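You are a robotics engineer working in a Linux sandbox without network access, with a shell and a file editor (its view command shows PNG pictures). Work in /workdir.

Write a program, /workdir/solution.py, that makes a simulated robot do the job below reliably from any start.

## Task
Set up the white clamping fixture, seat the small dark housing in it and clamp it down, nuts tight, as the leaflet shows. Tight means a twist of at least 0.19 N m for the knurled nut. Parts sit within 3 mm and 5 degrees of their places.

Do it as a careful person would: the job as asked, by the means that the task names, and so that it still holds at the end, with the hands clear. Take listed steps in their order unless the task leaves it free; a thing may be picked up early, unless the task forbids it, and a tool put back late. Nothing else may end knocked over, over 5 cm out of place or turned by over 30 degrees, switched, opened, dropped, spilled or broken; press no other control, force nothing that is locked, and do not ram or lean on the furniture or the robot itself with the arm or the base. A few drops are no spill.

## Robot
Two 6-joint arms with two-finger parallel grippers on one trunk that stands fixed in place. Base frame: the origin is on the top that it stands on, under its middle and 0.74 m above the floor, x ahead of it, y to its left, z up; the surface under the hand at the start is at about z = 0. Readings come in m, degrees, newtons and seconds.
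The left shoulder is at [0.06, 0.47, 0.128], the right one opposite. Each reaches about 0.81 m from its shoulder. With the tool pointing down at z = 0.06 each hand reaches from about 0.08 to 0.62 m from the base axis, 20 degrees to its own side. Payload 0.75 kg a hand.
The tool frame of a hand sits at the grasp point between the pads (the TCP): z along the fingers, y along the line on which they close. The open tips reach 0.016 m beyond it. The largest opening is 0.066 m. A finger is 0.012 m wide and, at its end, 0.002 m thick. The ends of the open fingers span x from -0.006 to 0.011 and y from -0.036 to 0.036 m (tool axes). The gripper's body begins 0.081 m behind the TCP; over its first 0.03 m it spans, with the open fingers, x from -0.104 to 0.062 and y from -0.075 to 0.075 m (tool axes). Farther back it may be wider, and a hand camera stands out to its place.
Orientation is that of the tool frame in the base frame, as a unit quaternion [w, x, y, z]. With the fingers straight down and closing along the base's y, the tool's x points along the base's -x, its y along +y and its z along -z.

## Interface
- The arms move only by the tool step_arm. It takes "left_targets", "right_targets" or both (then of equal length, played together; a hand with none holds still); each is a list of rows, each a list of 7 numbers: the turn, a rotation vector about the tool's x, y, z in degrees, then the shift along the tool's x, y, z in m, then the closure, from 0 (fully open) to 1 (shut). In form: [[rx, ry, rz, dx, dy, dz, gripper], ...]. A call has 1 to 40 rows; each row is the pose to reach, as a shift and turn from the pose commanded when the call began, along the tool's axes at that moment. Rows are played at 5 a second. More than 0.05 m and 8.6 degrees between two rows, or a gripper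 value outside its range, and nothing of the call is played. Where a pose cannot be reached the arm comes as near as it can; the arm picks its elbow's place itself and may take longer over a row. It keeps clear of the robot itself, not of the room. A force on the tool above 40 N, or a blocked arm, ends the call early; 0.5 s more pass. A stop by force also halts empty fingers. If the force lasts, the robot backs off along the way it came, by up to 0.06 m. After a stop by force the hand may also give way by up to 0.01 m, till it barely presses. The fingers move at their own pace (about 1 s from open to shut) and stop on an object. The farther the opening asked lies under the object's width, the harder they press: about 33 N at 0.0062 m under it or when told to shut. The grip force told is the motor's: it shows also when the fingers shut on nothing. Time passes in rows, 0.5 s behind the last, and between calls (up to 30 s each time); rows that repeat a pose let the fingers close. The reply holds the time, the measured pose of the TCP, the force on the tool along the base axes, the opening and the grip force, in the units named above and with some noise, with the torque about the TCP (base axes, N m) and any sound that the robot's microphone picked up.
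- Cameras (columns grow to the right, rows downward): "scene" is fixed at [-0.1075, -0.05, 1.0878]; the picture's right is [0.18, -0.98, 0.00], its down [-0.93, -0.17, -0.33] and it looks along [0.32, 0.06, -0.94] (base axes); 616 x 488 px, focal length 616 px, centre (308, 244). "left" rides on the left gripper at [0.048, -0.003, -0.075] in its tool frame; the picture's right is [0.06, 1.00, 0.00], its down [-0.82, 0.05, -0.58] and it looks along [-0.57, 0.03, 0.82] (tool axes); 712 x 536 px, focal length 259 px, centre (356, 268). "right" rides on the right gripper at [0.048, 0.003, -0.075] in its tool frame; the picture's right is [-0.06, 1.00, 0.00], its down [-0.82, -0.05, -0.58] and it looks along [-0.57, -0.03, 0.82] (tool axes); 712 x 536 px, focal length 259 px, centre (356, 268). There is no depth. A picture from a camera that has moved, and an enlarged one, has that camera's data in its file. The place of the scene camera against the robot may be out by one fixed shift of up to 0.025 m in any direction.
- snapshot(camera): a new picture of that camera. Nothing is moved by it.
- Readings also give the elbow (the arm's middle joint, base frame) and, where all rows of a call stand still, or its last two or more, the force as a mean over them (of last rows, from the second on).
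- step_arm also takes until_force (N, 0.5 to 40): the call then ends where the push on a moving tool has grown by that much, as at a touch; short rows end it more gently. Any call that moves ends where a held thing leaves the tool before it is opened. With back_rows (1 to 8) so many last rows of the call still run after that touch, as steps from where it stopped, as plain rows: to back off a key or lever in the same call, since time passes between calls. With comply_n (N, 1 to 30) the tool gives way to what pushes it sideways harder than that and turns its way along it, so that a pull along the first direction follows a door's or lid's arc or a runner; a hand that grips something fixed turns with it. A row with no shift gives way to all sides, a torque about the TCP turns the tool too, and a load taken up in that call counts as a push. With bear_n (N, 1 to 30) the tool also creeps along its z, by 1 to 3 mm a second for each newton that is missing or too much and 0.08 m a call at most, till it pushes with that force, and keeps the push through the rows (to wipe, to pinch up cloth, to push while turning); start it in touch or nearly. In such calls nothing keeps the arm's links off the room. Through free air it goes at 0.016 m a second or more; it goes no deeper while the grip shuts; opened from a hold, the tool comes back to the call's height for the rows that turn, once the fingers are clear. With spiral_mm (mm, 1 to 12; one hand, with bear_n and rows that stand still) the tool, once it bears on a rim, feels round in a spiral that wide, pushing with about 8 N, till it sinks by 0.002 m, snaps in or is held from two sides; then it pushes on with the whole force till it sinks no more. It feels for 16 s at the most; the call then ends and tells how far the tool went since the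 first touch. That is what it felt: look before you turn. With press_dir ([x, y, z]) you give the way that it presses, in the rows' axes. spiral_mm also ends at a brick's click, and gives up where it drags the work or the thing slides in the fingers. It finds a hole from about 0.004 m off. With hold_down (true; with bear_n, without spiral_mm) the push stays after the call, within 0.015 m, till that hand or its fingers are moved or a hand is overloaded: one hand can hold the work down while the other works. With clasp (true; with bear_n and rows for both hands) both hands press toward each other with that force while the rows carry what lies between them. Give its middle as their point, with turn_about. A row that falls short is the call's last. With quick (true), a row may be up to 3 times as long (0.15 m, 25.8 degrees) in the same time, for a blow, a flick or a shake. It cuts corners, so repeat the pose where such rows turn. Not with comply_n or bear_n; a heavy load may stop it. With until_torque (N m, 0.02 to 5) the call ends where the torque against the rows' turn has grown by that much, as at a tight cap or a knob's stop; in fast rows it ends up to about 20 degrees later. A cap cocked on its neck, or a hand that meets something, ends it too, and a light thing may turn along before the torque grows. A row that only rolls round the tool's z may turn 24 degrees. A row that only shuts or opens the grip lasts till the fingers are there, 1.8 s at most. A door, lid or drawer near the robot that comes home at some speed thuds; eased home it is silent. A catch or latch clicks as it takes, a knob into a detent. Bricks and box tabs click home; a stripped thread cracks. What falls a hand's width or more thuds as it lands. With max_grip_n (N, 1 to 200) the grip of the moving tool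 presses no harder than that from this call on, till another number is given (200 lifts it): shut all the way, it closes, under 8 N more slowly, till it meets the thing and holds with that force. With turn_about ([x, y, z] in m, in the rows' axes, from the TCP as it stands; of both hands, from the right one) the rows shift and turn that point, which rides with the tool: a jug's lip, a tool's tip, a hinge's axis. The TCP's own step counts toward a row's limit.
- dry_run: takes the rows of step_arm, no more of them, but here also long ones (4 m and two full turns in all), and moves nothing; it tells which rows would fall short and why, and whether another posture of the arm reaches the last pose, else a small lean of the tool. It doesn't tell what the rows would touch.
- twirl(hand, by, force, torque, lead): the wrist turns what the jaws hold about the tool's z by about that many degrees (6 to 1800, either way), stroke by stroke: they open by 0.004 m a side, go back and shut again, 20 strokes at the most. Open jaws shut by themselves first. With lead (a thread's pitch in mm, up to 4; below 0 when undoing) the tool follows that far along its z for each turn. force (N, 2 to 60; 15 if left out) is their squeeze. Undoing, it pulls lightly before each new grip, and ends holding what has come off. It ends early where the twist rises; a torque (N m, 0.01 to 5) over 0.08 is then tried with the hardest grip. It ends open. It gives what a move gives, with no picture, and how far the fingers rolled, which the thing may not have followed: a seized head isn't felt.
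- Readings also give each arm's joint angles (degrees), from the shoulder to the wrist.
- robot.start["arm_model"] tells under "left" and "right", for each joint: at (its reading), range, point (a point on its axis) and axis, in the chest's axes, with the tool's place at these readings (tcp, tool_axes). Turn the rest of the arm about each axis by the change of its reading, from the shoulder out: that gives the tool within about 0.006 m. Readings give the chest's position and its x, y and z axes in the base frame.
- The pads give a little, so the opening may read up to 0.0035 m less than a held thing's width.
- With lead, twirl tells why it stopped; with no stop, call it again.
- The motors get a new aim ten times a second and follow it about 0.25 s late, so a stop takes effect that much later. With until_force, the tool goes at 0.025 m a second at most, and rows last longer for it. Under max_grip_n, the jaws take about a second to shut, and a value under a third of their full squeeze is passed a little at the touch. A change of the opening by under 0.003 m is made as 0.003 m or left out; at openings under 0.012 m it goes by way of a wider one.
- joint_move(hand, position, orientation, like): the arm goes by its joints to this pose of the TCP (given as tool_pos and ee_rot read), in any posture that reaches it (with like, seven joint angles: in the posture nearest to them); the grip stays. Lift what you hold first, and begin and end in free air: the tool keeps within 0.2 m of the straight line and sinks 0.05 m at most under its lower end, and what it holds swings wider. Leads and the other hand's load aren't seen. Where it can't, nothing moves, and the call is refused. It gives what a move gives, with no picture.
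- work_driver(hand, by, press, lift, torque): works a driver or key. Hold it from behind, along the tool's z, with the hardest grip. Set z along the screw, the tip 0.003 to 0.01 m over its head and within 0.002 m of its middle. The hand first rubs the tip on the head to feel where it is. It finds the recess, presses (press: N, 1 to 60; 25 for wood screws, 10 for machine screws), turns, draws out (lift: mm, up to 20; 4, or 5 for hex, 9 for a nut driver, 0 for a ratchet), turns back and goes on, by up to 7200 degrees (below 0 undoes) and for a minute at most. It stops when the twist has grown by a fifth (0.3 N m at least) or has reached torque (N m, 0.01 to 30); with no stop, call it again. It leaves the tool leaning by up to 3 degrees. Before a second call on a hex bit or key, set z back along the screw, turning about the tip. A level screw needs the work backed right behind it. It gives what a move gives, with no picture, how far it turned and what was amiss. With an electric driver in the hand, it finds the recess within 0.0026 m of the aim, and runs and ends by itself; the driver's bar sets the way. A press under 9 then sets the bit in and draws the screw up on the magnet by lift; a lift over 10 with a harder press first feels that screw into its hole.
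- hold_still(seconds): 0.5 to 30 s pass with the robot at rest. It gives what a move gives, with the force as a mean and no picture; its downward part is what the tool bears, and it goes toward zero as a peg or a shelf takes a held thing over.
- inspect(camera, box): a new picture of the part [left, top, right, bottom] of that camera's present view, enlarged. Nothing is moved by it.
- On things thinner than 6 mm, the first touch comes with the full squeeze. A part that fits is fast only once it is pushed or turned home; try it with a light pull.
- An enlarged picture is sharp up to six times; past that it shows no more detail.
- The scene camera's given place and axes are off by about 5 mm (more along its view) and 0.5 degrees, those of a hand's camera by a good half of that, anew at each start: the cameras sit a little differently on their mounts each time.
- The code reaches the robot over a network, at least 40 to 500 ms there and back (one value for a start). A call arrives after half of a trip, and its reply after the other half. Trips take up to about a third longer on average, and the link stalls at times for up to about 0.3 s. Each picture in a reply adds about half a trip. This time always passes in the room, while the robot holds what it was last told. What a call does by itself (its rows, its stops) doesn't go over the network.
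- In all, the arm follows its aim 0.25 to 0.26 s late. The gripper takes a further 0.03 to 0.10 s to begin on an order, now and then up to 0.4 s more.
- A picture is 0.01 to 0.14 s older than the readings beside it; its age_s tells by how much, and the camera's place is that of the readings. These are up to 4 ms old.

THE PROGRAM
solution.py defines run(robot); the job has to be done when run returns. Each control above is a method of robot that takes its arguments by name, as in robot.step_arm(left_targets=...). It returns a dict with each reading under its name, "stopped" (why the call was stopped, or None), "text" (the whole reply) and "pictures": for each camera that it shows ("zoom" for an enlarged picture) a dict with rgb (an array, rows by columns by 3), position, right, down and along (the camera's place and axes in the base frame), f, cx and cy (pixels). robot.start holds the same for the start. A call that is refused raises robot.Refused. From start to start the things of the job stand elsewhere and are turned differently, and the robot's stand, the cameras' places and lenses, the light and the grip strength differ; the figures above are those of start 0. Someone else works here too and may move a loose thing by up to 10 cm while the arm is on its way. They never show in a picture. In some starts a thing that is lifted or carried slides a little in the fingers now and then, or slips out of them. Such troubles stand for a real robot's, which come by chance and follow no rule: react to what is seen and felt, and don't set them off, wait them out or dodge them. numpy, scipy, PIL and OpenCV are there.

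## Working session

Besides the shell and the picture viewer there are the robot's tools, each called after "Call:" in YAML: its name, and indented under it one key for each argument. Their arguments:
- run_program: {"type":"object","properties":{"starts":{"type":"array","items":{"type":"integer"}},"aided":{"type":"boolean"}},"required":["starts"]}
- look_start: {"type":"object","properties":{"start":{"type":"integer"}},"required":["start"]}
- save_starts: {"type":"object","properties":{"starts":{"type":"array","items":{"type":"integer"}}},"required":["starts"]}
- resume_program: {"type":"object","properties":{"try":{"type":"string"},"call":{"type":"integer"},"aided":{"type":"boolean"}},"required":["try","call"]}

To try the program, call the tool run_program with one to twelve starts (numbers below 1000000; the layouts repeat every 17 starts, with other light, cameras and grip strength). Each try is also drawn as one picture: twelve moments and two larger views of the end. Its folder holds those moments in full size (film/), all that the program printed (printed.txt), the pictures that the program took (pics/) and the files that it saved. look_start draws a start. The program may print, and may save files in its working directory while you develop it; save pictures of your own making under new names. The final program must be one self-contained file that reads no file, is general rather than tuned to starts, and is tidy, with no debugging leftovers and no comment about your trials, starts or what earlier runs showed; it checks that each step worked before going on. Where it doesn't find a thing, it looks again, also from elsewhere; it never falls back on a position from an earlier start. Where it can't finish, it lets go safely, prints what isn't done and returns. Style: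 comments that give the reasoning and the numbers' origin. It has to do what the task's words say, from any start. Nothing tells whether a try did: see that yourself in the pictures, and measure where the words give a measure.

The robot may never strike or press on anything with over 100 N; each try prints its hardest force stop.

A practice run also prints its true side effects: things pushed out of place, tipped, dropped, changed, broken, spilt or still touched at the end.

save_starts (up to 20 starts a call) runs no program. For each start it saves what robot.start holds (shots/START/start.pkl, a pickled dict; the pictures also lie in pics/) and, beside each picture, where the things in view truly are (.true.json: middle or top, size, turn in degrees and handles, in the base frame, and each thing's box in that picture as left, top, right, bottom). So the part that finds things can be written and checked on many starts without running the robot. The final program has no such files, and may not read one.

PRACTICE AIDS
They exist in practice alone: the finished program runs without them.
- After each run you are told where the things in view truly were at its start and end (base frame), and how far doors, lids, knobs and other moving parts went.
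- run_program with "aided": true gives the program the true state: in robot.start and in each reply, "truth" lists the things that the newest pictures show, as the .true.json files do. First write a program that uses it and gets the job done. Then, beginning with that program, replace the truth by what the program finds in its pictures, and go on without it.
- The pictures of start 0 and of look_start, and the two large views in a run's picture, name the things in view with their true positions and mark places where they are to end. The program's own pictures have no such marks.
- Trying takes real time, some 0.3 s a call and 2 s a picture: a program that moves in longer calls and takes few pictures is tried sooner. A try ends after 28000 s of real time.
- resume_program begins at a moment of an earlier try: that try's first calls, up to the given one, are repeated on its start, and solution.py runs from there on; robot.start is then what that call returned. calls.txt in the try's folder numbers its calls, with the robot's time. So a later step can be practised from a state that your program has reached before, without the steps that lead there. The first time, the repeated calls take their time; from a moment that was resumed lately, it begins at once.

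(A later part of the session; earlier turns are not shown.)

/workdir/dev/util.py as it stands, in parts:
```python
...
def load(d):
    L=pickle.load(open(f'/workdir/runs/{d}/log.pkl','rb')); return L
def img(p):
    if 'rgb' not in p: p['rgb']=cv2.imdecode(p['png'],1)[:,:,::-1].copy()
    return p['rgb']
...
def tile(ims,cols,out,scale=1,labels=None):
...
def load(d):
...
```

Call:
run_program:
  starts: [13,2]
  aided: true

```text
start 13: the program ran to its end; ended at 517 s after 378 calls; force stops 0; side effects: none; picture: runs/006_start13/film.png
truly, at the start (base frame, m): locating cup middle [0.153, 0.169, 0.015], turned -116.0 degrees; nose pad middle [0.45, 0.295, 0.024], turned -90.0 degrees; small axle housing middle [0.367, -0.203, 0.06], turned 11.0 degrees; brass packing piece middle [0.353, 0.22, 0.011], turned -76.0 degrees; vee saddle middle [0.207, 0.432, 0.012], turned -80.0 degrees; clamp bar middle [0.193, -0.164, 0.006], turned 122.0 degrees; brass packing piece middle [0.294, 0.32, 0.003], turned -108.0 degrees; vee saddle middle [0.332, 0.405, 0.012], turned 58.0 degrees; clamp bar middle [0.221, 0.027, 0.006], turned -147.0 degrees; thick washer middle [0.238, 0.161, 0.003], turned -63.0 degrees; thick washer middle [0.067, 0.215, 0.003], turned -99.0 degrees; thick washer middle [0.07, 0.318, 0.003], turned -143.0 degrees; thick washer middle [0.235, 0.113, 0.003], turned 142.0 degrees; knurled nut middle [0.395, 0.322, 0.01], turned -87.0 degrees; knurled nut middle [0.142, 0.077, 0.01], turned -81.0 degrees; knurled nut middle [0.479, 0.098, 0.01], turned -132.0 degrees
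truly, at the end (base frame, m): locating cup middle [0.153, 0.169, 0.015], turned -116.0 degrees; nose pad middle [0.45, 0.295, 0.024], turned -90.0 degrees; small axle housing middle [0.367, -0.203, 0.06], turned 11.0 degrees; brass packing piece middle [0.353, 0.22, 0.011], turned -76.0 degrees; vee saddle middle [0.207, 0.432, 0.012], turned -80.0 degrees; clamp bar middle [0.193, -0.164, 0.006], turned 122.0 degrees; brass packing piece middle [0.294, 0.32, 0.003], turned -108.0 degrees; vee saddle middle [0.332, 0.405, 0.012], turned 58.0 degrees; clamp bar middle [0.221, 0.027, 0.006], turned -147.0 degrees; thick washer middle [0.238, 0.161, 0.003], turned -63.0 degrees; thick washer middle [0.067, 0.215, 0.003], turned -99.0 degrees; thick washer middle [0.07, 0.318, 0.003], turned -143.0 degrees; thick washer middle [0.235, 0.113, 0.003], turned 142.0 degrees; knurled nut middle [0.395, 0.322, 0.01], turned -87.0 degrees; knurled nut middle [0.142, 0.077, 0.01], turned -81.0 degrees; knurled nut middle [0.479, 0.098, 0.01], turned -132.0 degrees
left 0.92 283 [  0.7   1.4  -2.1 -15.5   4.5   6.2]
left 0.93 294 [-0.  -0.1 -0.1 -2.8  0.5  3.5]
left 0.94 431 [-0.6 -0.2 -0.1  1.5 -3.7 -0.1]
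left 0.91 285 [ 0.1 -0.   0.1 -1.   0.1 -0.3]
stop row 2 (row 2: the arm would meet the robot's body; short by 0.005 m and 1.0 degrees)
stop row 1 (row 1: the arm would meet the robot's body; short by 0.017 m and 4.0 degrees)
left 0.86 277 [ 0.1 -0.1 -0.  -0.4 -0.6 -0.1]
left 0.89 420 [-0.3 -0.2  0.1  0.1  1.  -0.4]
left 0.87 374 [ 0.3  0.1  0.  -1.5  1.9  0.8]
left 0.9 465 [-0.1 -0.2  0.   0.9  0.9 -0.1]
left [ 0.13  1.04 -0.88  0.95 -1.48 -1.36 -0.1   0.07  0.01  0.28 -0.06 -2.44
  1.1   7.39] 17.69737891327914
stop row 27 (row 27: the arm would meet the robot's body; short by 0.0 m and 4.0 degrees)
stop row 7 (row 7: the arm would meet the robot's body; short by 0.001 m and 3.0 degrees)
stop row 12 (row 12: the arm would meet the robot's body; short by 0.001 m and 4.0 degrees)
stop row 1 (row 1: the arm would meet the robot's body; short by 0.003 m and 4.0 degrees)
stop row 9 (row 9: the arm would meet the robot's body; short by 0.0 m and 5.0 degrees)
right 0.94 245 [ -1.8  -0.2  -1.5  -2.2 -12.1   2.2]
right 0.81 238 [ 0.3 -0.7  0.5  2.1  3.   4.1]
right 0.82 487 [-0.1 -0.2  0.1  2.2 -0.6 -1.7]
right 0.9 260 [ 0.1 -0.5 -0.   0.1  1.2  1.4]
stop row 2 (row 2: the arm would meet the robot's body; short by 0.02 m and 4.0 degrees)
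stop row 1 (row 1: the arm would meet the robot's body; short by 0.017 m and 4.0 degrees)
right 0.88 222 [ 0.   0.  -0.  -0.2  0.7  0.6]
right 0.89 433 [ 0.3 -0.1 -0.2  0.1 -1.3 -0.7]
right 0.76 325 [-0.2 -0.2 -0.1 -2.5 -0.7  0.4]
right 0.92 442 [ 0.  -0.1  0.  -0.2 -2.3 -0.8]
right [-1.51  0.9  -0.72  1.52 -0.85 -2.35 -0.07  0.19  0.01 -0.08 -0.09  0.7
  2.28  1.76] 23.813806336139983

start 2: the program ran to its end; ended at 423 s after 328 calls; force stops 0; side effects: none; picture: runs/006_start2/film.png
truly, at the start (base frame, m): locating cup middle [0.206, -0.048, 0.015], turned -134.0 degrees; nose pad middle [0.45, 0.095, 0.024], turned -90.0 degrees; small axle housing middle [0.359, -0.322, 0.068], turned 0.0 degrees; brass packing piece middle [0.374, 0.005, 0.007], turned -80.0 degrees; vee saddle middle [0.1, 0.056, 0.012], turned -26.0 degrees; clamp bar middle [0.171, -0.312, 0.006], turned -151.0 degrees; brass packing piece middle [0.372, 0.083, 0.01], turned -91.0 degrees; vee saddle middle [0.346, 0.195, 0.012], turned 172.0 degrees; clamp bar middle [0.246, -0.437, 0.006], turned -25.0 degrees; thick washer middle [0.486, 0.168, 0.003], turned 76.0 degrees; thick washer middle [0.086, -0.017, 0.003], turned -130.0 degrees; thick washer middle [0.231, -0.288, 0.003], turned -65.0 degrees; thick washer middle [0.154, 0.13, 0.003], turned 19.0 degrees; knurled nut middle [0.229, 0.201, 0.01], turned -18.0 degrees; knurled nut middle [0.257, -0.119, 0.01], turned 177.0 degrees; knurled nut middle [0.272, 0.124, 0.01], turned -98.0 degrees
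truly, at the end (base frame, m): locating cup middle [0.206, -0.048, 0.015], turned -134.0 degrees; nose pad middle [0.45, 0.095, 0.024], turned -90.0 degrees; small axle housing middle [0.359, -0.322, 0.068], turned 0.0 degrees; brass packing piece middle [0.374, 0.005, 0.007], turned -80.0 degrees; vee saddle middle [0.1, 0.056, 0.012], turned -26.0 degrees; clamp bar middle [0.171, -0.312, 0.006], turned -151.0 degrees; brass packing piece middle [0.372, 0.083, 0.01], turned -91.0 degrees; vee saddle middle [0.346, 0.195, 0.012], turned 172.0 degrees; clamp bar middle [0.246, -0.437, 0.006], turned -25.0 degrees; thick washer middle [0.486, 0.168, 0.003], turned 76.0 degrees; thick washer middle [0.086, -0.017, 0.003], turned -130.0 degrees; thick washer middle [0.231, -0.288, 0.003], turned -65.0 degrees; thick washer middle [0.154, 0.13, 0.003], turned 19.0 degrees; knurled nut middle [0.229, 0.201, 0.01], turned -18.0 degrees; knurled nut middle [0.257, -0.119, 0.01], turned 177.0 degrees; knurled nut middle [0.272, 0.124, 0.01], turned -98.0 degrees
unreach [ 0.266 -0.007  0.27 ]
unreach [ 0.266 -0.007  0.27 ]
left 0.0 0 [  0.   0.   0. -15. -15.   0.]
left 0.92 287 [-0.3 -2.5 -1.1 -0.  -4.3 13.5]
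left 0.92 341 [-0.2  0.  -0.1  0.  -3.7 -1.4]
unreach [ 0.176 -0.057  0.21 ]
unreach [ 0.176 -0.057  0.21 ]
left 0.91 341 [-0.1 -0.  -0.1 -0.1  0.1 -0.5]
stop row 7 (row 7: the arm would meet the robot's body; short by 0.018 m and 7.0 degrees)
stop row 1 (row 1: the arm would meet the robot's body; short by 0.012 m and 3.0 degrees)
left 0.89 332 [ 0.3  0.2 -0.1 -1.   0.   0.5]
unreach [ 0.306 -0.007  0.24 ]
unreach [ 0.306 -0.007  0.24 ]
left 0.9 328 [ 0.3  0.1 -0.1 -0.5  0.2  0.4]
left 0.92 368 [ 0.1 -0.2  0.  -2.8  1.6  0.7]
left 0.98 220 [-0.2  0.2  0.  -1.   2.9 -0.9]
left [ 2.07  1.38 -0.58 -2.26  0.64  0.09 -0.07  0.03  0.04  0.17  0.04 -0.28
 -4.05  2.07] 18.922996992397252
unreach [ 0.351 -0.084  0.195]
unreach [ 0.351 -0.084  0.195]
unreach [ 0.409 -0.084  0.195]
unreach [ 0.409 -0.084  0.195]
unreach [ 0.31  -0.005  0.214]
unreach [0.379 0.016 0.2  ]
right 0.79 278 [-0.  -0.8  1.2 -8.6  5.  10.6]
right 0.8 241 [-0.4 -0.6  0.2 -3.8 -4.9  3.6]
right 0.8 489 [ 0.1 -0.3  0.2 -0.9  5.9 -0.9]
right 0.82 260 [-0.1 -0.2  0.1 -3.2  4.8  0.8]
stop row 4 (row 4: the arm would meet the robot's body; short by 0.02 m and 4.0 degrees)
stop row 1 (row 1: the arm would meet the robot's body; short by 0.016 m and 3.0 degrees)
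right 0.81 185 [-0.7  0.2 -0.2 -3.1  2.   1.1]
right 0.8 440 [ 0.6 -0.7 -0.  -1.1 -5.  -1.1]
right 0.66 325 [-0.3 -0.1 -0.2 -4.4 -5.1  0.8]
right 0.78 468 [ 0.2 -0.4 -0.1  2.3 -4.4 -0.4]
right [-1.760e+00  1.790e+00 -1.410e+00  1.080e+00  1.400e+00 -2.600e-01
 -2.000e-01 -4.000e-02  1.800e-01 -1.300e-01  1.000e-02 -7.820e+00
 -2.330e+00  1.261e+01] 79.09523246367173
stop row 9 (row 9: the arm would meet the robot's body; short by 0.002 m and 8.0 degrees)
```

```bash
cd /workdir; cat > dev/closeups.py <<'E'
import sys; sys.path.insert(0,'/workdir/dev')
from util import *
def closeups(run):
    L=load(run); out=[]; cam=None; th=None
    for i,(n,k,r) in enumerate(L):
        if n=='note:cam': cam=k
        if n=='note:thing': th=k['t']
        if n=='inspect':
            p=r['pictures']['zoom']; p.update(cam); p['thing']=th; p['i']=i; p['run']=run; out.append(p); th=None
    return out
if __name__=='__main__':
    C=closeups('006_start13')+closeups('006_start2')
    for n in set(p['thing']['name'] for p in C if p['thing']):
        ps=[p for p in C if p['thing'] and p['thing']['name']==n]; print(n,len(ps))
    g=lambda s,k:[p for p in C if p['thing'] and s in p['thing']['name']][:k]
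    ps=g('cup',3)+g('pad',3)+g('nut',3)+g('washer',3)
    tile([img(p) for p in ps],3,'tmp/a.png',0.7,[p['i'] for p in ps])
    ps=g('housing',6)+g('saddle',2)+g('bar',2)+g('piece',2)
    tile([img(p) for p in ps],3,'tmp/b.png',0.8,[p['i'] for p in ps])
E
python3 dev/closeups.py
```

```text
small axle housing 12
brass packing piece 11
vee saddle 5
locating cup 12
thick washer 6
clamp bar 17
knurled nut 18
```

View /workdir/tmp/a.png

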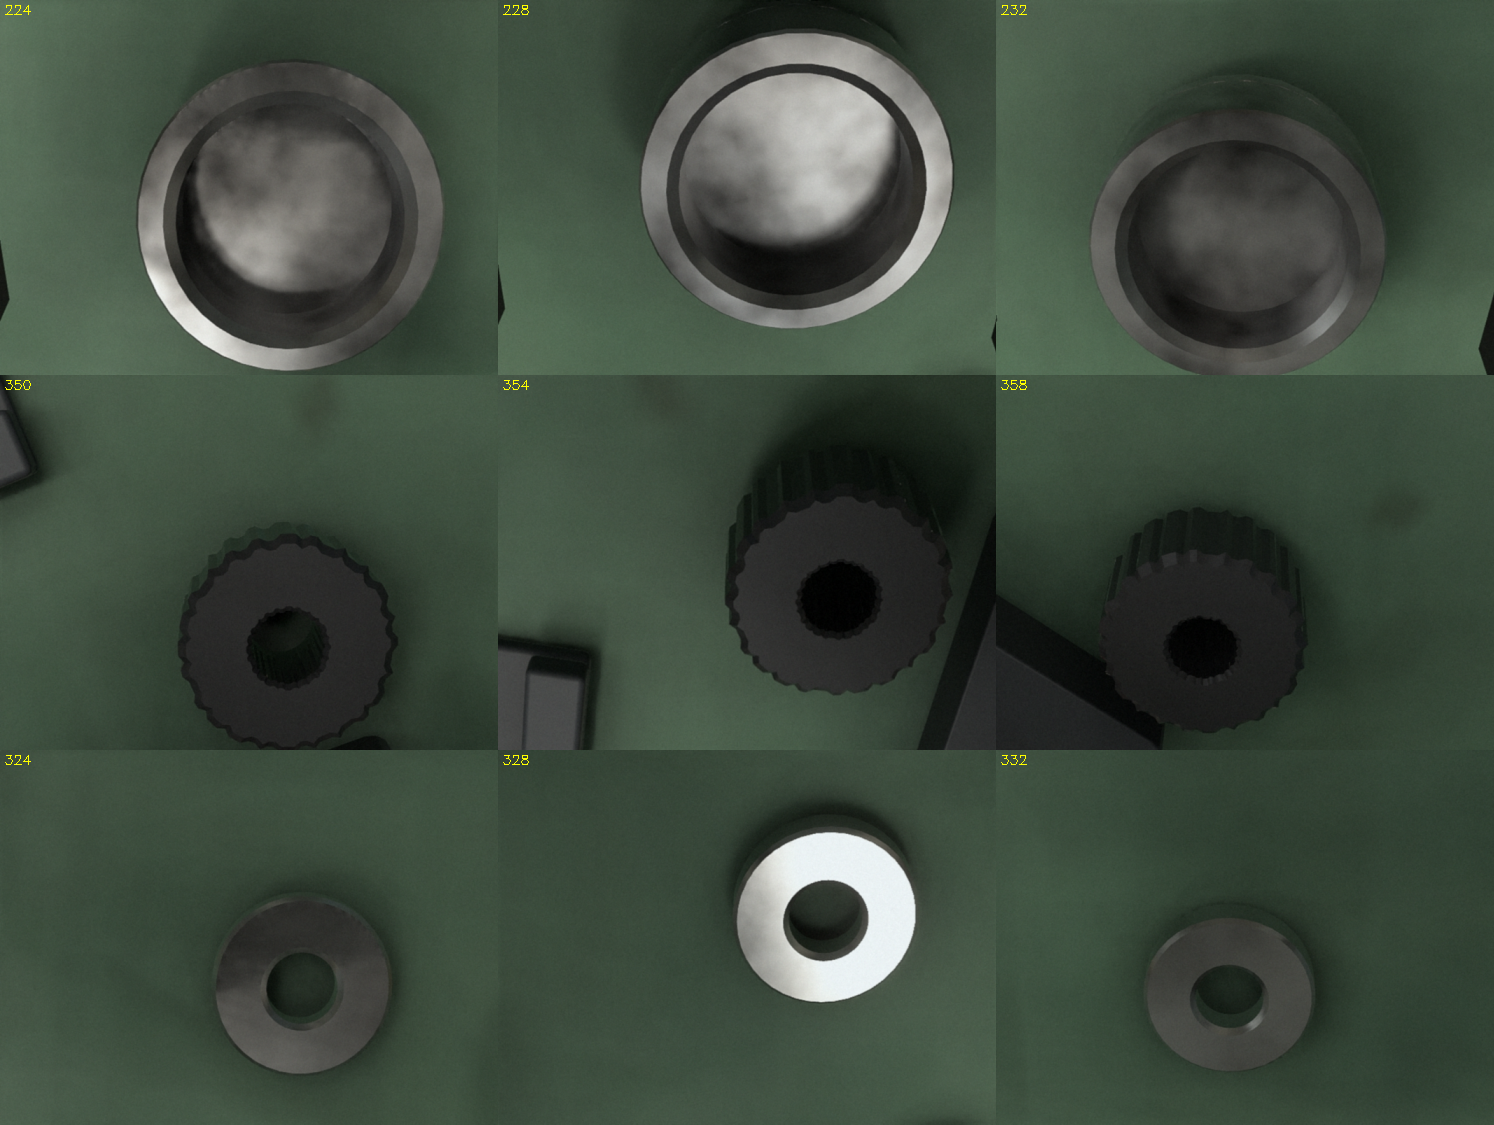

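View /workdir/tmp/b.png

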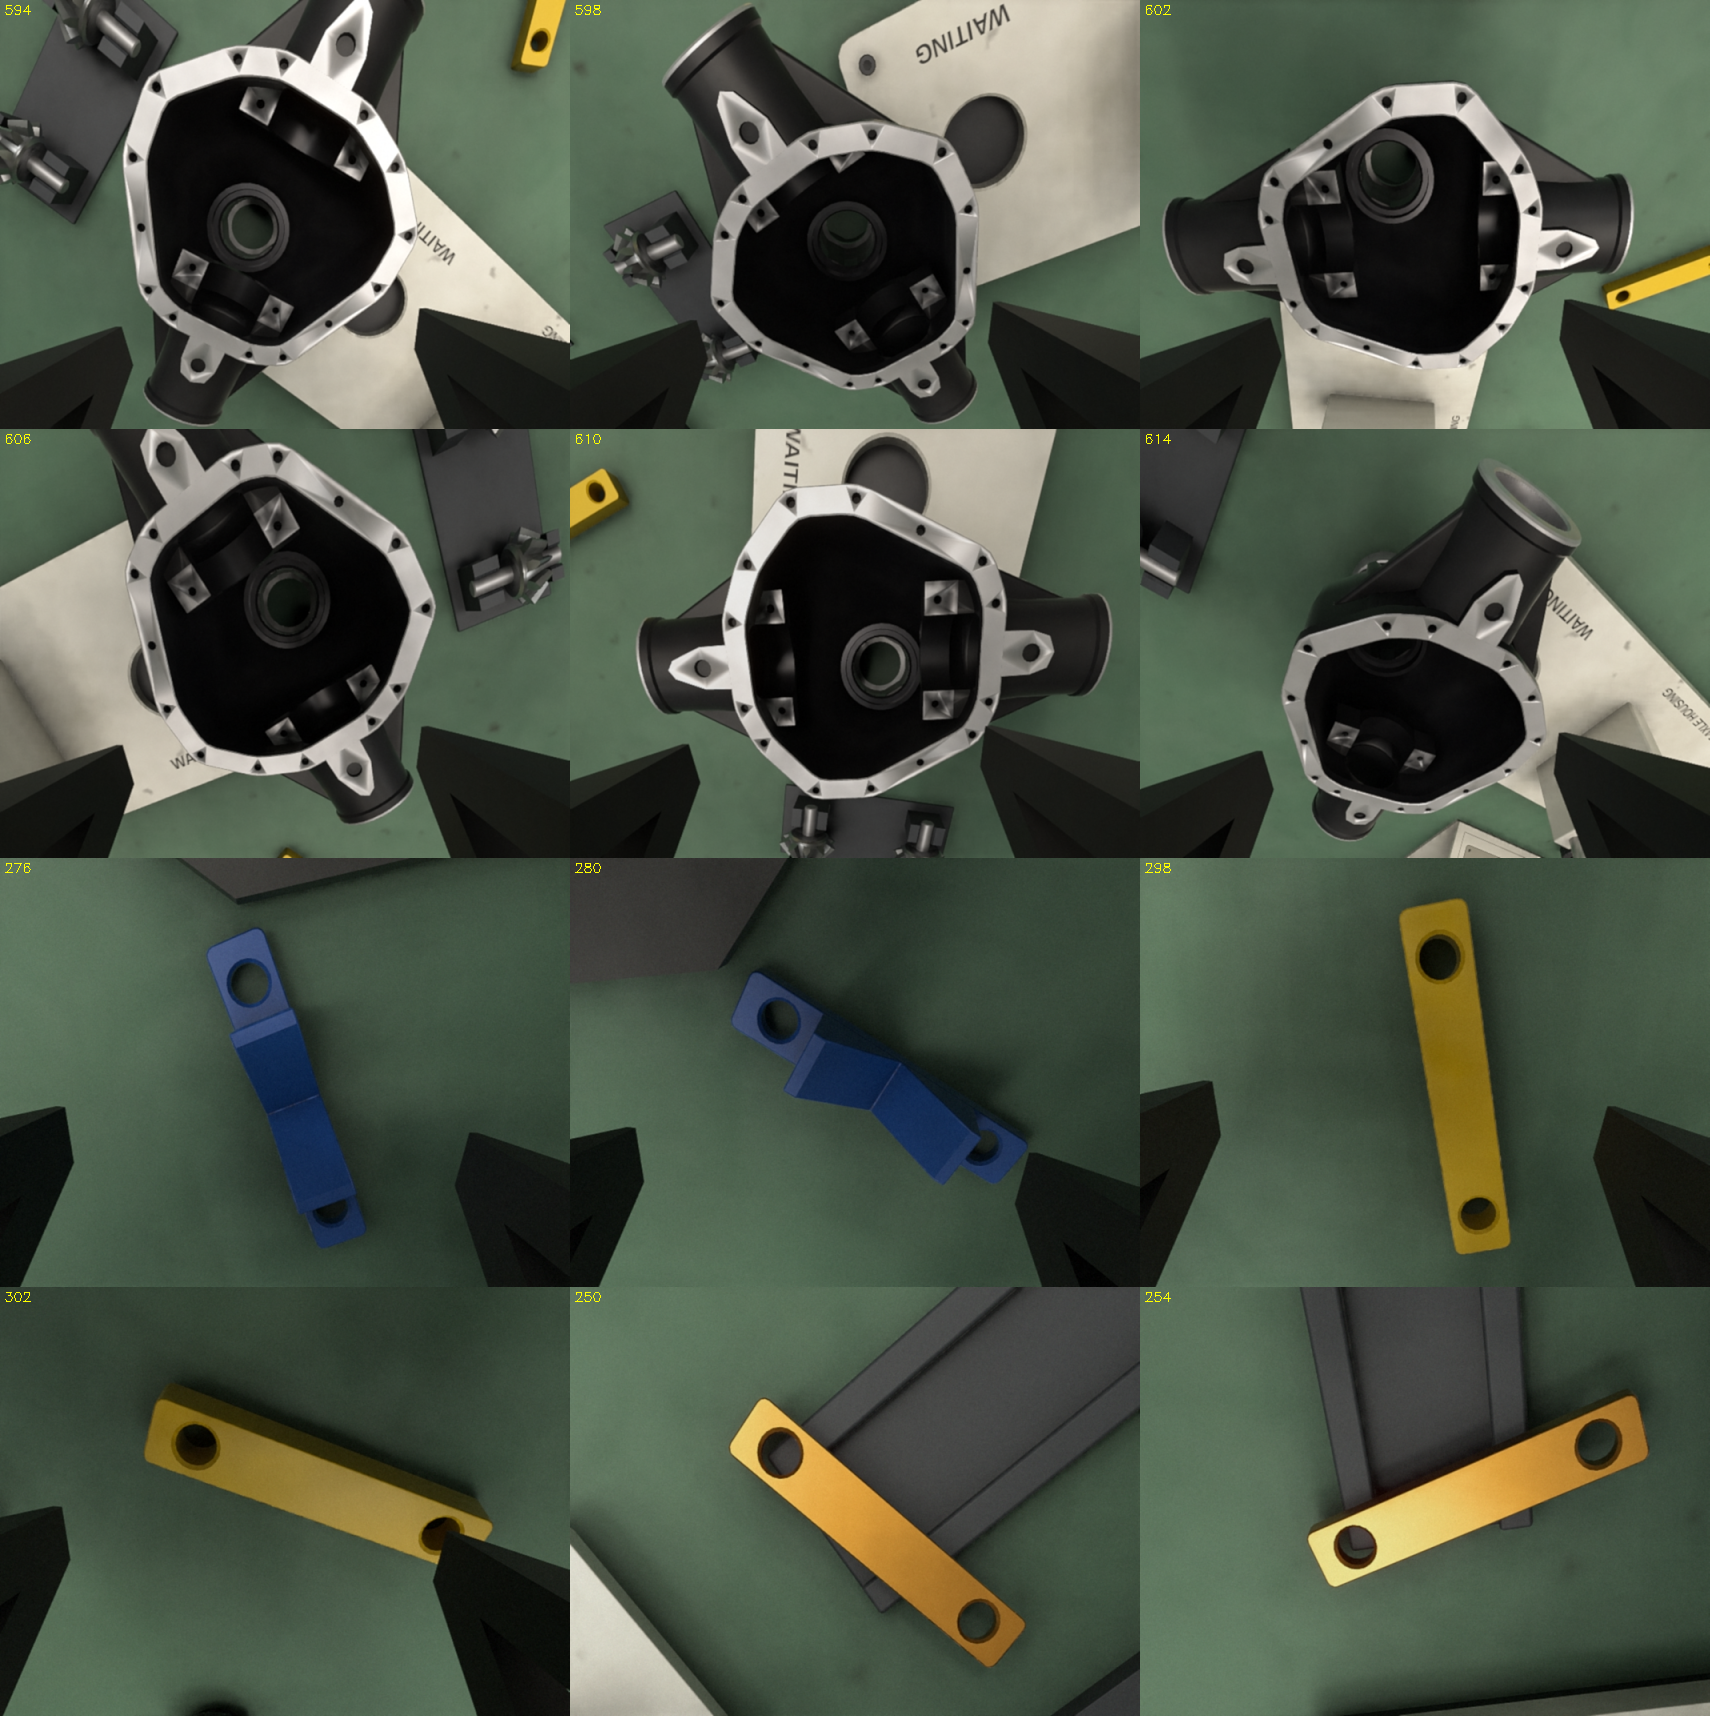

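```bash
cd /workdir; ls; ls runs; cat src/a_geometry.py src/b_fit.py
```

```text
dev
pics
runs
shots
solution.py
src
start0
tmp
002_start1
003_start7
004_start7
005_start11
005_start13
005_start7
006_start13
006_start2
import itertools

import cv2
import numpy as np
from scipy.optimize import least_squares
from scipy.spatial import ConvexHull

MM = 1e-3
DEG = np.pi / 180
X, Y, Z = np.eye(3)


class Trouble(Exception):
    """A step did not work out; the caller decides whether to try it again."""


# ---------------------------------------------------------------- geometry

def rot(vector):
    return cv2.Rodrigues(np.asarray(vector, float))[0]


def rotvec(R):
    skew = np.array([R[2, 1] - R[1, 2], R[0, 2] - R[2, 0], R[1, 0] - R[0, 1]]) / 2
    sine, cosine = np.linalg.norm(skew), (np.trace(R) - 1) / 2
    if sine < 1e-6:
        return skew if cosine > 0 else cv2.Rodrigues(np.array(R))[0].ravel()
    return skew * np.arctan2(sine, cosine) / sine


def from_quaternion(q):
    q = np.array(q) / np.linalg.norm(q)
    return rot(unit(q[1:]) * 2 * np.arccos(np.clip(q[0], -1, 1)))


def to_quaternion(R):
    v = rotvec(R)
    half = np.linalg.norm(v) / 2
    return [float(np.cos(half)), *map(float, unit(v) * np.sin(half))]


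def unit(v):
    return np.asarray(v, float) / max(np.linalg.norm(v), 1e-12)


def wrap(angle, period=2 * np.pi):
    return (angle + period / 2) % period - period / 2


def pose(R=None, p=(0, 0, 0)):
    T = np.eye(4)
    T[:3, 3] = p
    if R is not None:
        T[:3, :3] = R
    return T


def inverse(T):
    return pose(T[:3, :3].T, -T[:3, :3].T @ T[:3, 3])


def apply(T, points):
    return np.asarray(points, float) @ T[:3, :3].T + T[:3, 3]


def shifted(T, shift):
    return pose(T[:3, :3], T[:3, 3] + shift)


def raised(T, height):
    return shifted(T, height * Z)


def turned(T, vector, about):
    R = rot(vector)
    return pose(R @ T[:3, :3], about + R @ (T[:3, 3] - about))


def difference(A, B):
    """Turn and shift, in the outer frame's axes, that lead from pose B to pose A."""
    return np.r_[rotvec(A[:3, :3] @ B[:3, :3].T), A[:3, 3] - B[:3, 3]]


def nudged(T, change):
    return pose(rot(change[:3]) @ T[:3, :3], T[:3, 3] + change[3:])


def heading(T):
    return np.arctan2(T[1, 0], T[0, 0])


def tilt(T):
    return np.arccos(np.clip(T[2, 2], -1, 1))


def pointing_down(yaw, lean=0.0):
    """Tool axes with the fingers down. The hand camera looks along yaw; lean swings the tips that way."""
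    return rot(yaw * Z) @ rot((np.pi - lean) * Y)


def ring(radius, z, centre=(0, 0), n=32):
    a = np.arange(n) * 2 * np.pi / n
    return np.c_[centre[0] + radius * np.cos(a), centre[1] + radius * np.sin(a), np.full(n, z)]


def rounded_box(half_x, half_y, radius, z, centre=(0, 0), n=4):
    corners = []
    for k, (sx, sy) in enumerate([(1, 1), (-1, 1), (-1, -1), (1, -1)]):
        a = (k + np.linspace(0, 1, n)) * np.pi / 2
        corners.append(np.c_[centre[0] + sx * (half_x - radius) + radius * np.cos(a),
                             centre[1] + sy * (half_y - radius) + radius * np.sin(a), np.full(n, z)])
    return np.vstack(corners)


def lathe(profile, centre=(0, 0), n=32):
    return np.vstack([ring(r, z, centre, n) for r, z in profile])


def box(xs, ys, zs):
    return np.array(list(itertools.product(xs, ys, zs)), float)


# ---------------------------------------------------------------- shapes and their fit to pictures

class Shape:
    """A rigid thing in its own frame, given in mm.

    solids: (corners of a convex piece, contrast). rims: (closed line, side it is seen from, contrast).
    Contrast says how the edge looks from inside to outside: BRIGHT, DARK, ANY or the thing's own
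    COLOUR (HOLE: that colour outside); an UNSEEN solid only hides and blocks.
    """
    BRIGHT, DARK, ANY, COLOUR, HOLE, UNSEEN = range(6)

    def __init__(self, solids, rims=(), colour=None):
        self.solids = [(corners * MM, contrast) for corners, contrast in solids]
        self.rims = [(line * MM, np.array(side, float), contrast) for line, side, contrast in rims]
        self.faces = [np.unique(ConvexHull(corners).equations.round(7), axis=0) for corners, _ in self.solids]
        self.corners = np.vstack([corners for corners, _ in self.solids])
        self.colour = colour

    def hides(self, points, eye, margin=-0.3 * MM):
        """Which lines of sight from the points to the eye (own frame) pass through a solid."""
        hidden = np.zeros(len(points), bool)
        way = eye - points
        for faces in self.faces:
            slope = way @ faces[:, :3].T
            with np.errstate(divide='ignore', invalid='ignore'):
                reach = (margin - points @ faces[:, :3].T - faces[:, 3]) / slope
            hidden |= np.where(slope < 0, reach, 0).max(1) < np.where(slope >= 0, reach, 1).min(1, initial=1)
        return hidden

    def distance(self, points):
        """Lower bound of each point's distance (own frame); below zero inside."""
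        return np.min([(points @ faces[:, :3].T + faces[:, 3]).max(1) for faces in self.faces], axis=0)

    def outlines(self, view, T):
        for corners, contrast in self.solids:
            pixels, depth = view.project(apply(T, corners))
            if contrast != Shape.UNSEEN and depth.min() > 0.01:
                order = cv2.convexHull(pixels.astype(np.float32), returnPoints=False)[:, 0]
                yield corners[order], pixels[order], contrast
        eye = apply(inverse(T), view.eye)
        for line, side, contrast in self.rims:
            pixels, depth = view.project(apply(T, line))
            if depth.min() > 0.01 and (eye - line[0]) @ side > 0:
                way = 1 if cv2.contourArea(pixels.astype(np.float32), oriented=True) > 0 else -1
                yield line[::way], pixels[::way], contrast

    def edge_points(self, view, T, spacing):
        """Visible points on the edges: place (own frame), pixel, outward normal in the picture, contrast."""
        found = [(np.zeros((0, 3)), np.zeros((0, 2)), np.zeros(0, int))]
        for line, pixels, contrast in self.outlines(view, T):
            sides = np.roll(pixels, -1, 0) - pixels
            lengths = np.linalg.norm(sides, axis=1) + 1e-9
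            run = np.r_[0, np.cumsum(lengths)]
            count = int(np.clip(run[-1] / spacing, 12, 1500))
            at = (np.arange(count) + 0.5) * run[-1] / count
            k = np.searchsorted(run, at) - 1
            share = ((at - run[k]) / lengths[k])[:, None]
            found.append((line[k] + share * (np.roll(line, -1, 0) - line)[k],
                          np.c_[sides[k, 1], -sides[k, 0]] / lengths[k, None], np.full(count, contrast)))
        points, normals, contrasts = map(np.concatenate, zip(*found))
        pixels, _ = view.project(apply(T, points))
        keep = view.shows(pixels)
        keep[keep] = ~self.hides(points[keep], apply(inverse(T), view.eye))
        return points[keep], pixels[keep], normals[keep], contrasts[keep]

    def silhouette(self, view, T):
        mask = np.zeros(view.size[::-1], np.uint8)
        for corners, _ in self.solids:
            pixels, depth = view.project(apply(T, corners))
            if (depth > 0.01).sum() >= 3:
                hull = cv2.convexHull(np.clip(pixels[depth > 0.01], -1e4, 1e4).astype(np.float32))
                cv2.fillConvexPoly(mask, np.round(hull * 16).astype(np.int32), 1, shift=4)
        return mask


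class View:
    """A picture with the pose of its camera (x right, y down, z along the view)."""

    def __init__(self, picture, T):
        self.rgb = np.asarray(picture['rgb'])
        self.smooth = cv2.GaussianBlur(self.rgb.astype(np.float32), (0, 0), 0.6)
        self.size = self.rgb.shape[1::-1]
        self.f = picture['f']
        self.centre = np.array([picture['cx'], picture['cy']]) - 0.5  # arrays count from a pixel's middle
        self.T = T
        self.blind = np.zeros(self.rgb.shape[:2], np.uint8)
        self.colours = {}

    @property
    def eye(self):
        return self.T[:3, 3]

    def project(self, points):
        local = (np.atleast_2d(points) - self.eye) @ self.T[:3, :3]
        return self.centre + self.f * local[:, :2] / np.maximum(local[:, 2:], 1e-3), local[:, 2]

    def on_level(self, pixels, z):
        """Where the lines of sight through the pixels meet the level z."""
        flat = (np.atleast_2d(pixels) - self.centre) / self.f
        rays = np.c_[flat, np.ones(len(flat))] @ self.T[:3, :3].T
        return self.eye + rays * (z - self.eye[2]) / np.minimum(rays[:, 2:], -1e-3)

    def shows(self, pixels):
        inside = np.all((pixels > 3) & (pixels < np.array(self.size) - 4), axis=1)
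        column, row = np.round(pixels[inside]).astype(int).T
        inside[inside] = self.blind[row, column] == 0
        return inside

    def ignore(self, shape, T, margin=3):
        self.blind |= cv2.dilate(shape.silhouette(self, T), np.ones((2 * margin + 1,) * 2, np.uint8))

    def find_edges(self, pixels, normals, contrasts, colour, reach):
        """For each point, the offset along its normal of the best fitting edge, and its quality (0 to 1)."""
        steps = np.arange(-reach - 2.5, reach + 2.51, 0.5)
        along = np.c_[-normals[:, 1], normals[:, 0]]
        lines = pixels[:, None] + steps[None, :, None] * normals[:, None]

        def profile(image):
            return sum(cv2.remap(image, (lines + k * along[:, None]).astype(np.float32), None, cv2.INTER_LINEAR,
                                 borderMode=cv2.BORDER_REPLICATE) for k in (-1, 0, 1)) / 3

        values = profile(self.smooth)
        change = values[:, 4:-2] - values[:, 2:-4]
        slope = np.linalg.norm(change, axis=2)
        inner = slope[:, 1:-1]
        falls = change.sum(2)[:, 1:-1] < 0
        kind = contrasts[:, None]
        # A slope of 20 grey levels a pixel is well above the grain; stronger edges count little more.
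        quality = inner / (inner + 10) * np.where(kind == Shape.BRIGHT, falls, np.where(kind == Shape.DARK, ~falls, 1))
        if colour:
            own = profile(self.colour(colour))
            leaves = own[:, :-8] - own[:, 8:]
            fits = np.where(kind == Shape.COLOUR, leaves, np.where(kind == Shape.HOLE, -leaves, 1))
            quality = quality * np.clip(0.25 + 1.5 * fits, 0.1, 1)
        quality = quality * ((inner > slope[:, :-2]) & (inner >= slope[:, 2:]))
        offsets = steps[4:-4]
        best = (quality * np.exp(-0.3 * (offsets / reach) ** 2)).argmax(1)
        rows = np.arange(len(pixels))
        before, peak, after = (slope[rows, best + k] for k in range(3))
        fine = np.clip(0.5 * (before - after) / np.minimum(before - 2 * peak + after, -1e-6), -1, 1)
        return offsets[best] + 0.5 * fine, quality[rows, best]


class Fit:
    """A fitted pose, the share of the outline that the pictures confirm, and the pose's information matrix."""

    def __init__(self, T, support=0.0, points=0, information=None):
        self.T, self.support, self.points, self.information = T, support, points, information


def fit_shape(shape, views, guess, spread, reaches, expected=None, spacing=4):
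    """Moves the shape till its edges lie on those of the pictures.

    spread: how far turn (rad) and shift (m) may differ from the expected pose, axis by axis, or a covariance.
    reaches: how many pixels to search to either side, round by round.
    """
    T = guess
    expected = guess if expected is None else expected
    spread = np.asarray(spread, float)
    stiffness = np.linalg.inv(spread) if spread.ndim == 2 else np.diag(spread ** -2.0)
    for reach in reaches:
        found = []
        for view in views:
            points, pixels, normals, contrasts = shape.edge_points(view, T, spacing)
            if len(points):
                offsets, quality = view.find_edges(pixels, normals, contrasts, shape.colour, reach)
                points = apply(T, points)
                local = (points - view.eye) @ view.T[:3, :3]
                pull = np.c_[normals, -(normals * local[:, :2]).sum(1) / local[:, 2]] * view.f / local[:, 2:]
                pull = pull @ view.T[:3, :3].T
                found.append((np.c_[np.cross(points - T[:3, 3], pull), pull], offsets, quality))
        if sum(len(f[1]) for f in found) < 10:
            return Fit(T)
        J, offsets, quality = map(np.concatenate, zip(*found))
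        back, change = difference(expected, T), np.zeros(6)
        for k in range(7):
            scale = max(reach * 0.7 ** k, reach / 4, 0.6)
            weight = quality ** 2 / (1 + ((offsets - J @ change) / scale) ** 2) ** 2
            # Neighbouring points share their errors, so each counts as a measurement good to about a pixel.
            information = J.T @ (J * weight[:, None])
            change = np.linalg.solve(information + stiffness, J.T @ (weight * offsets) + stiffness @ back)
        T = nudged(T, change)
    confirmed = (quality > 0.3) & (np.abs(offsets - J @ change) < max(1.0, reach / 2))
    return Fit(T, confirmed.mean(), len(offsets), information)
```

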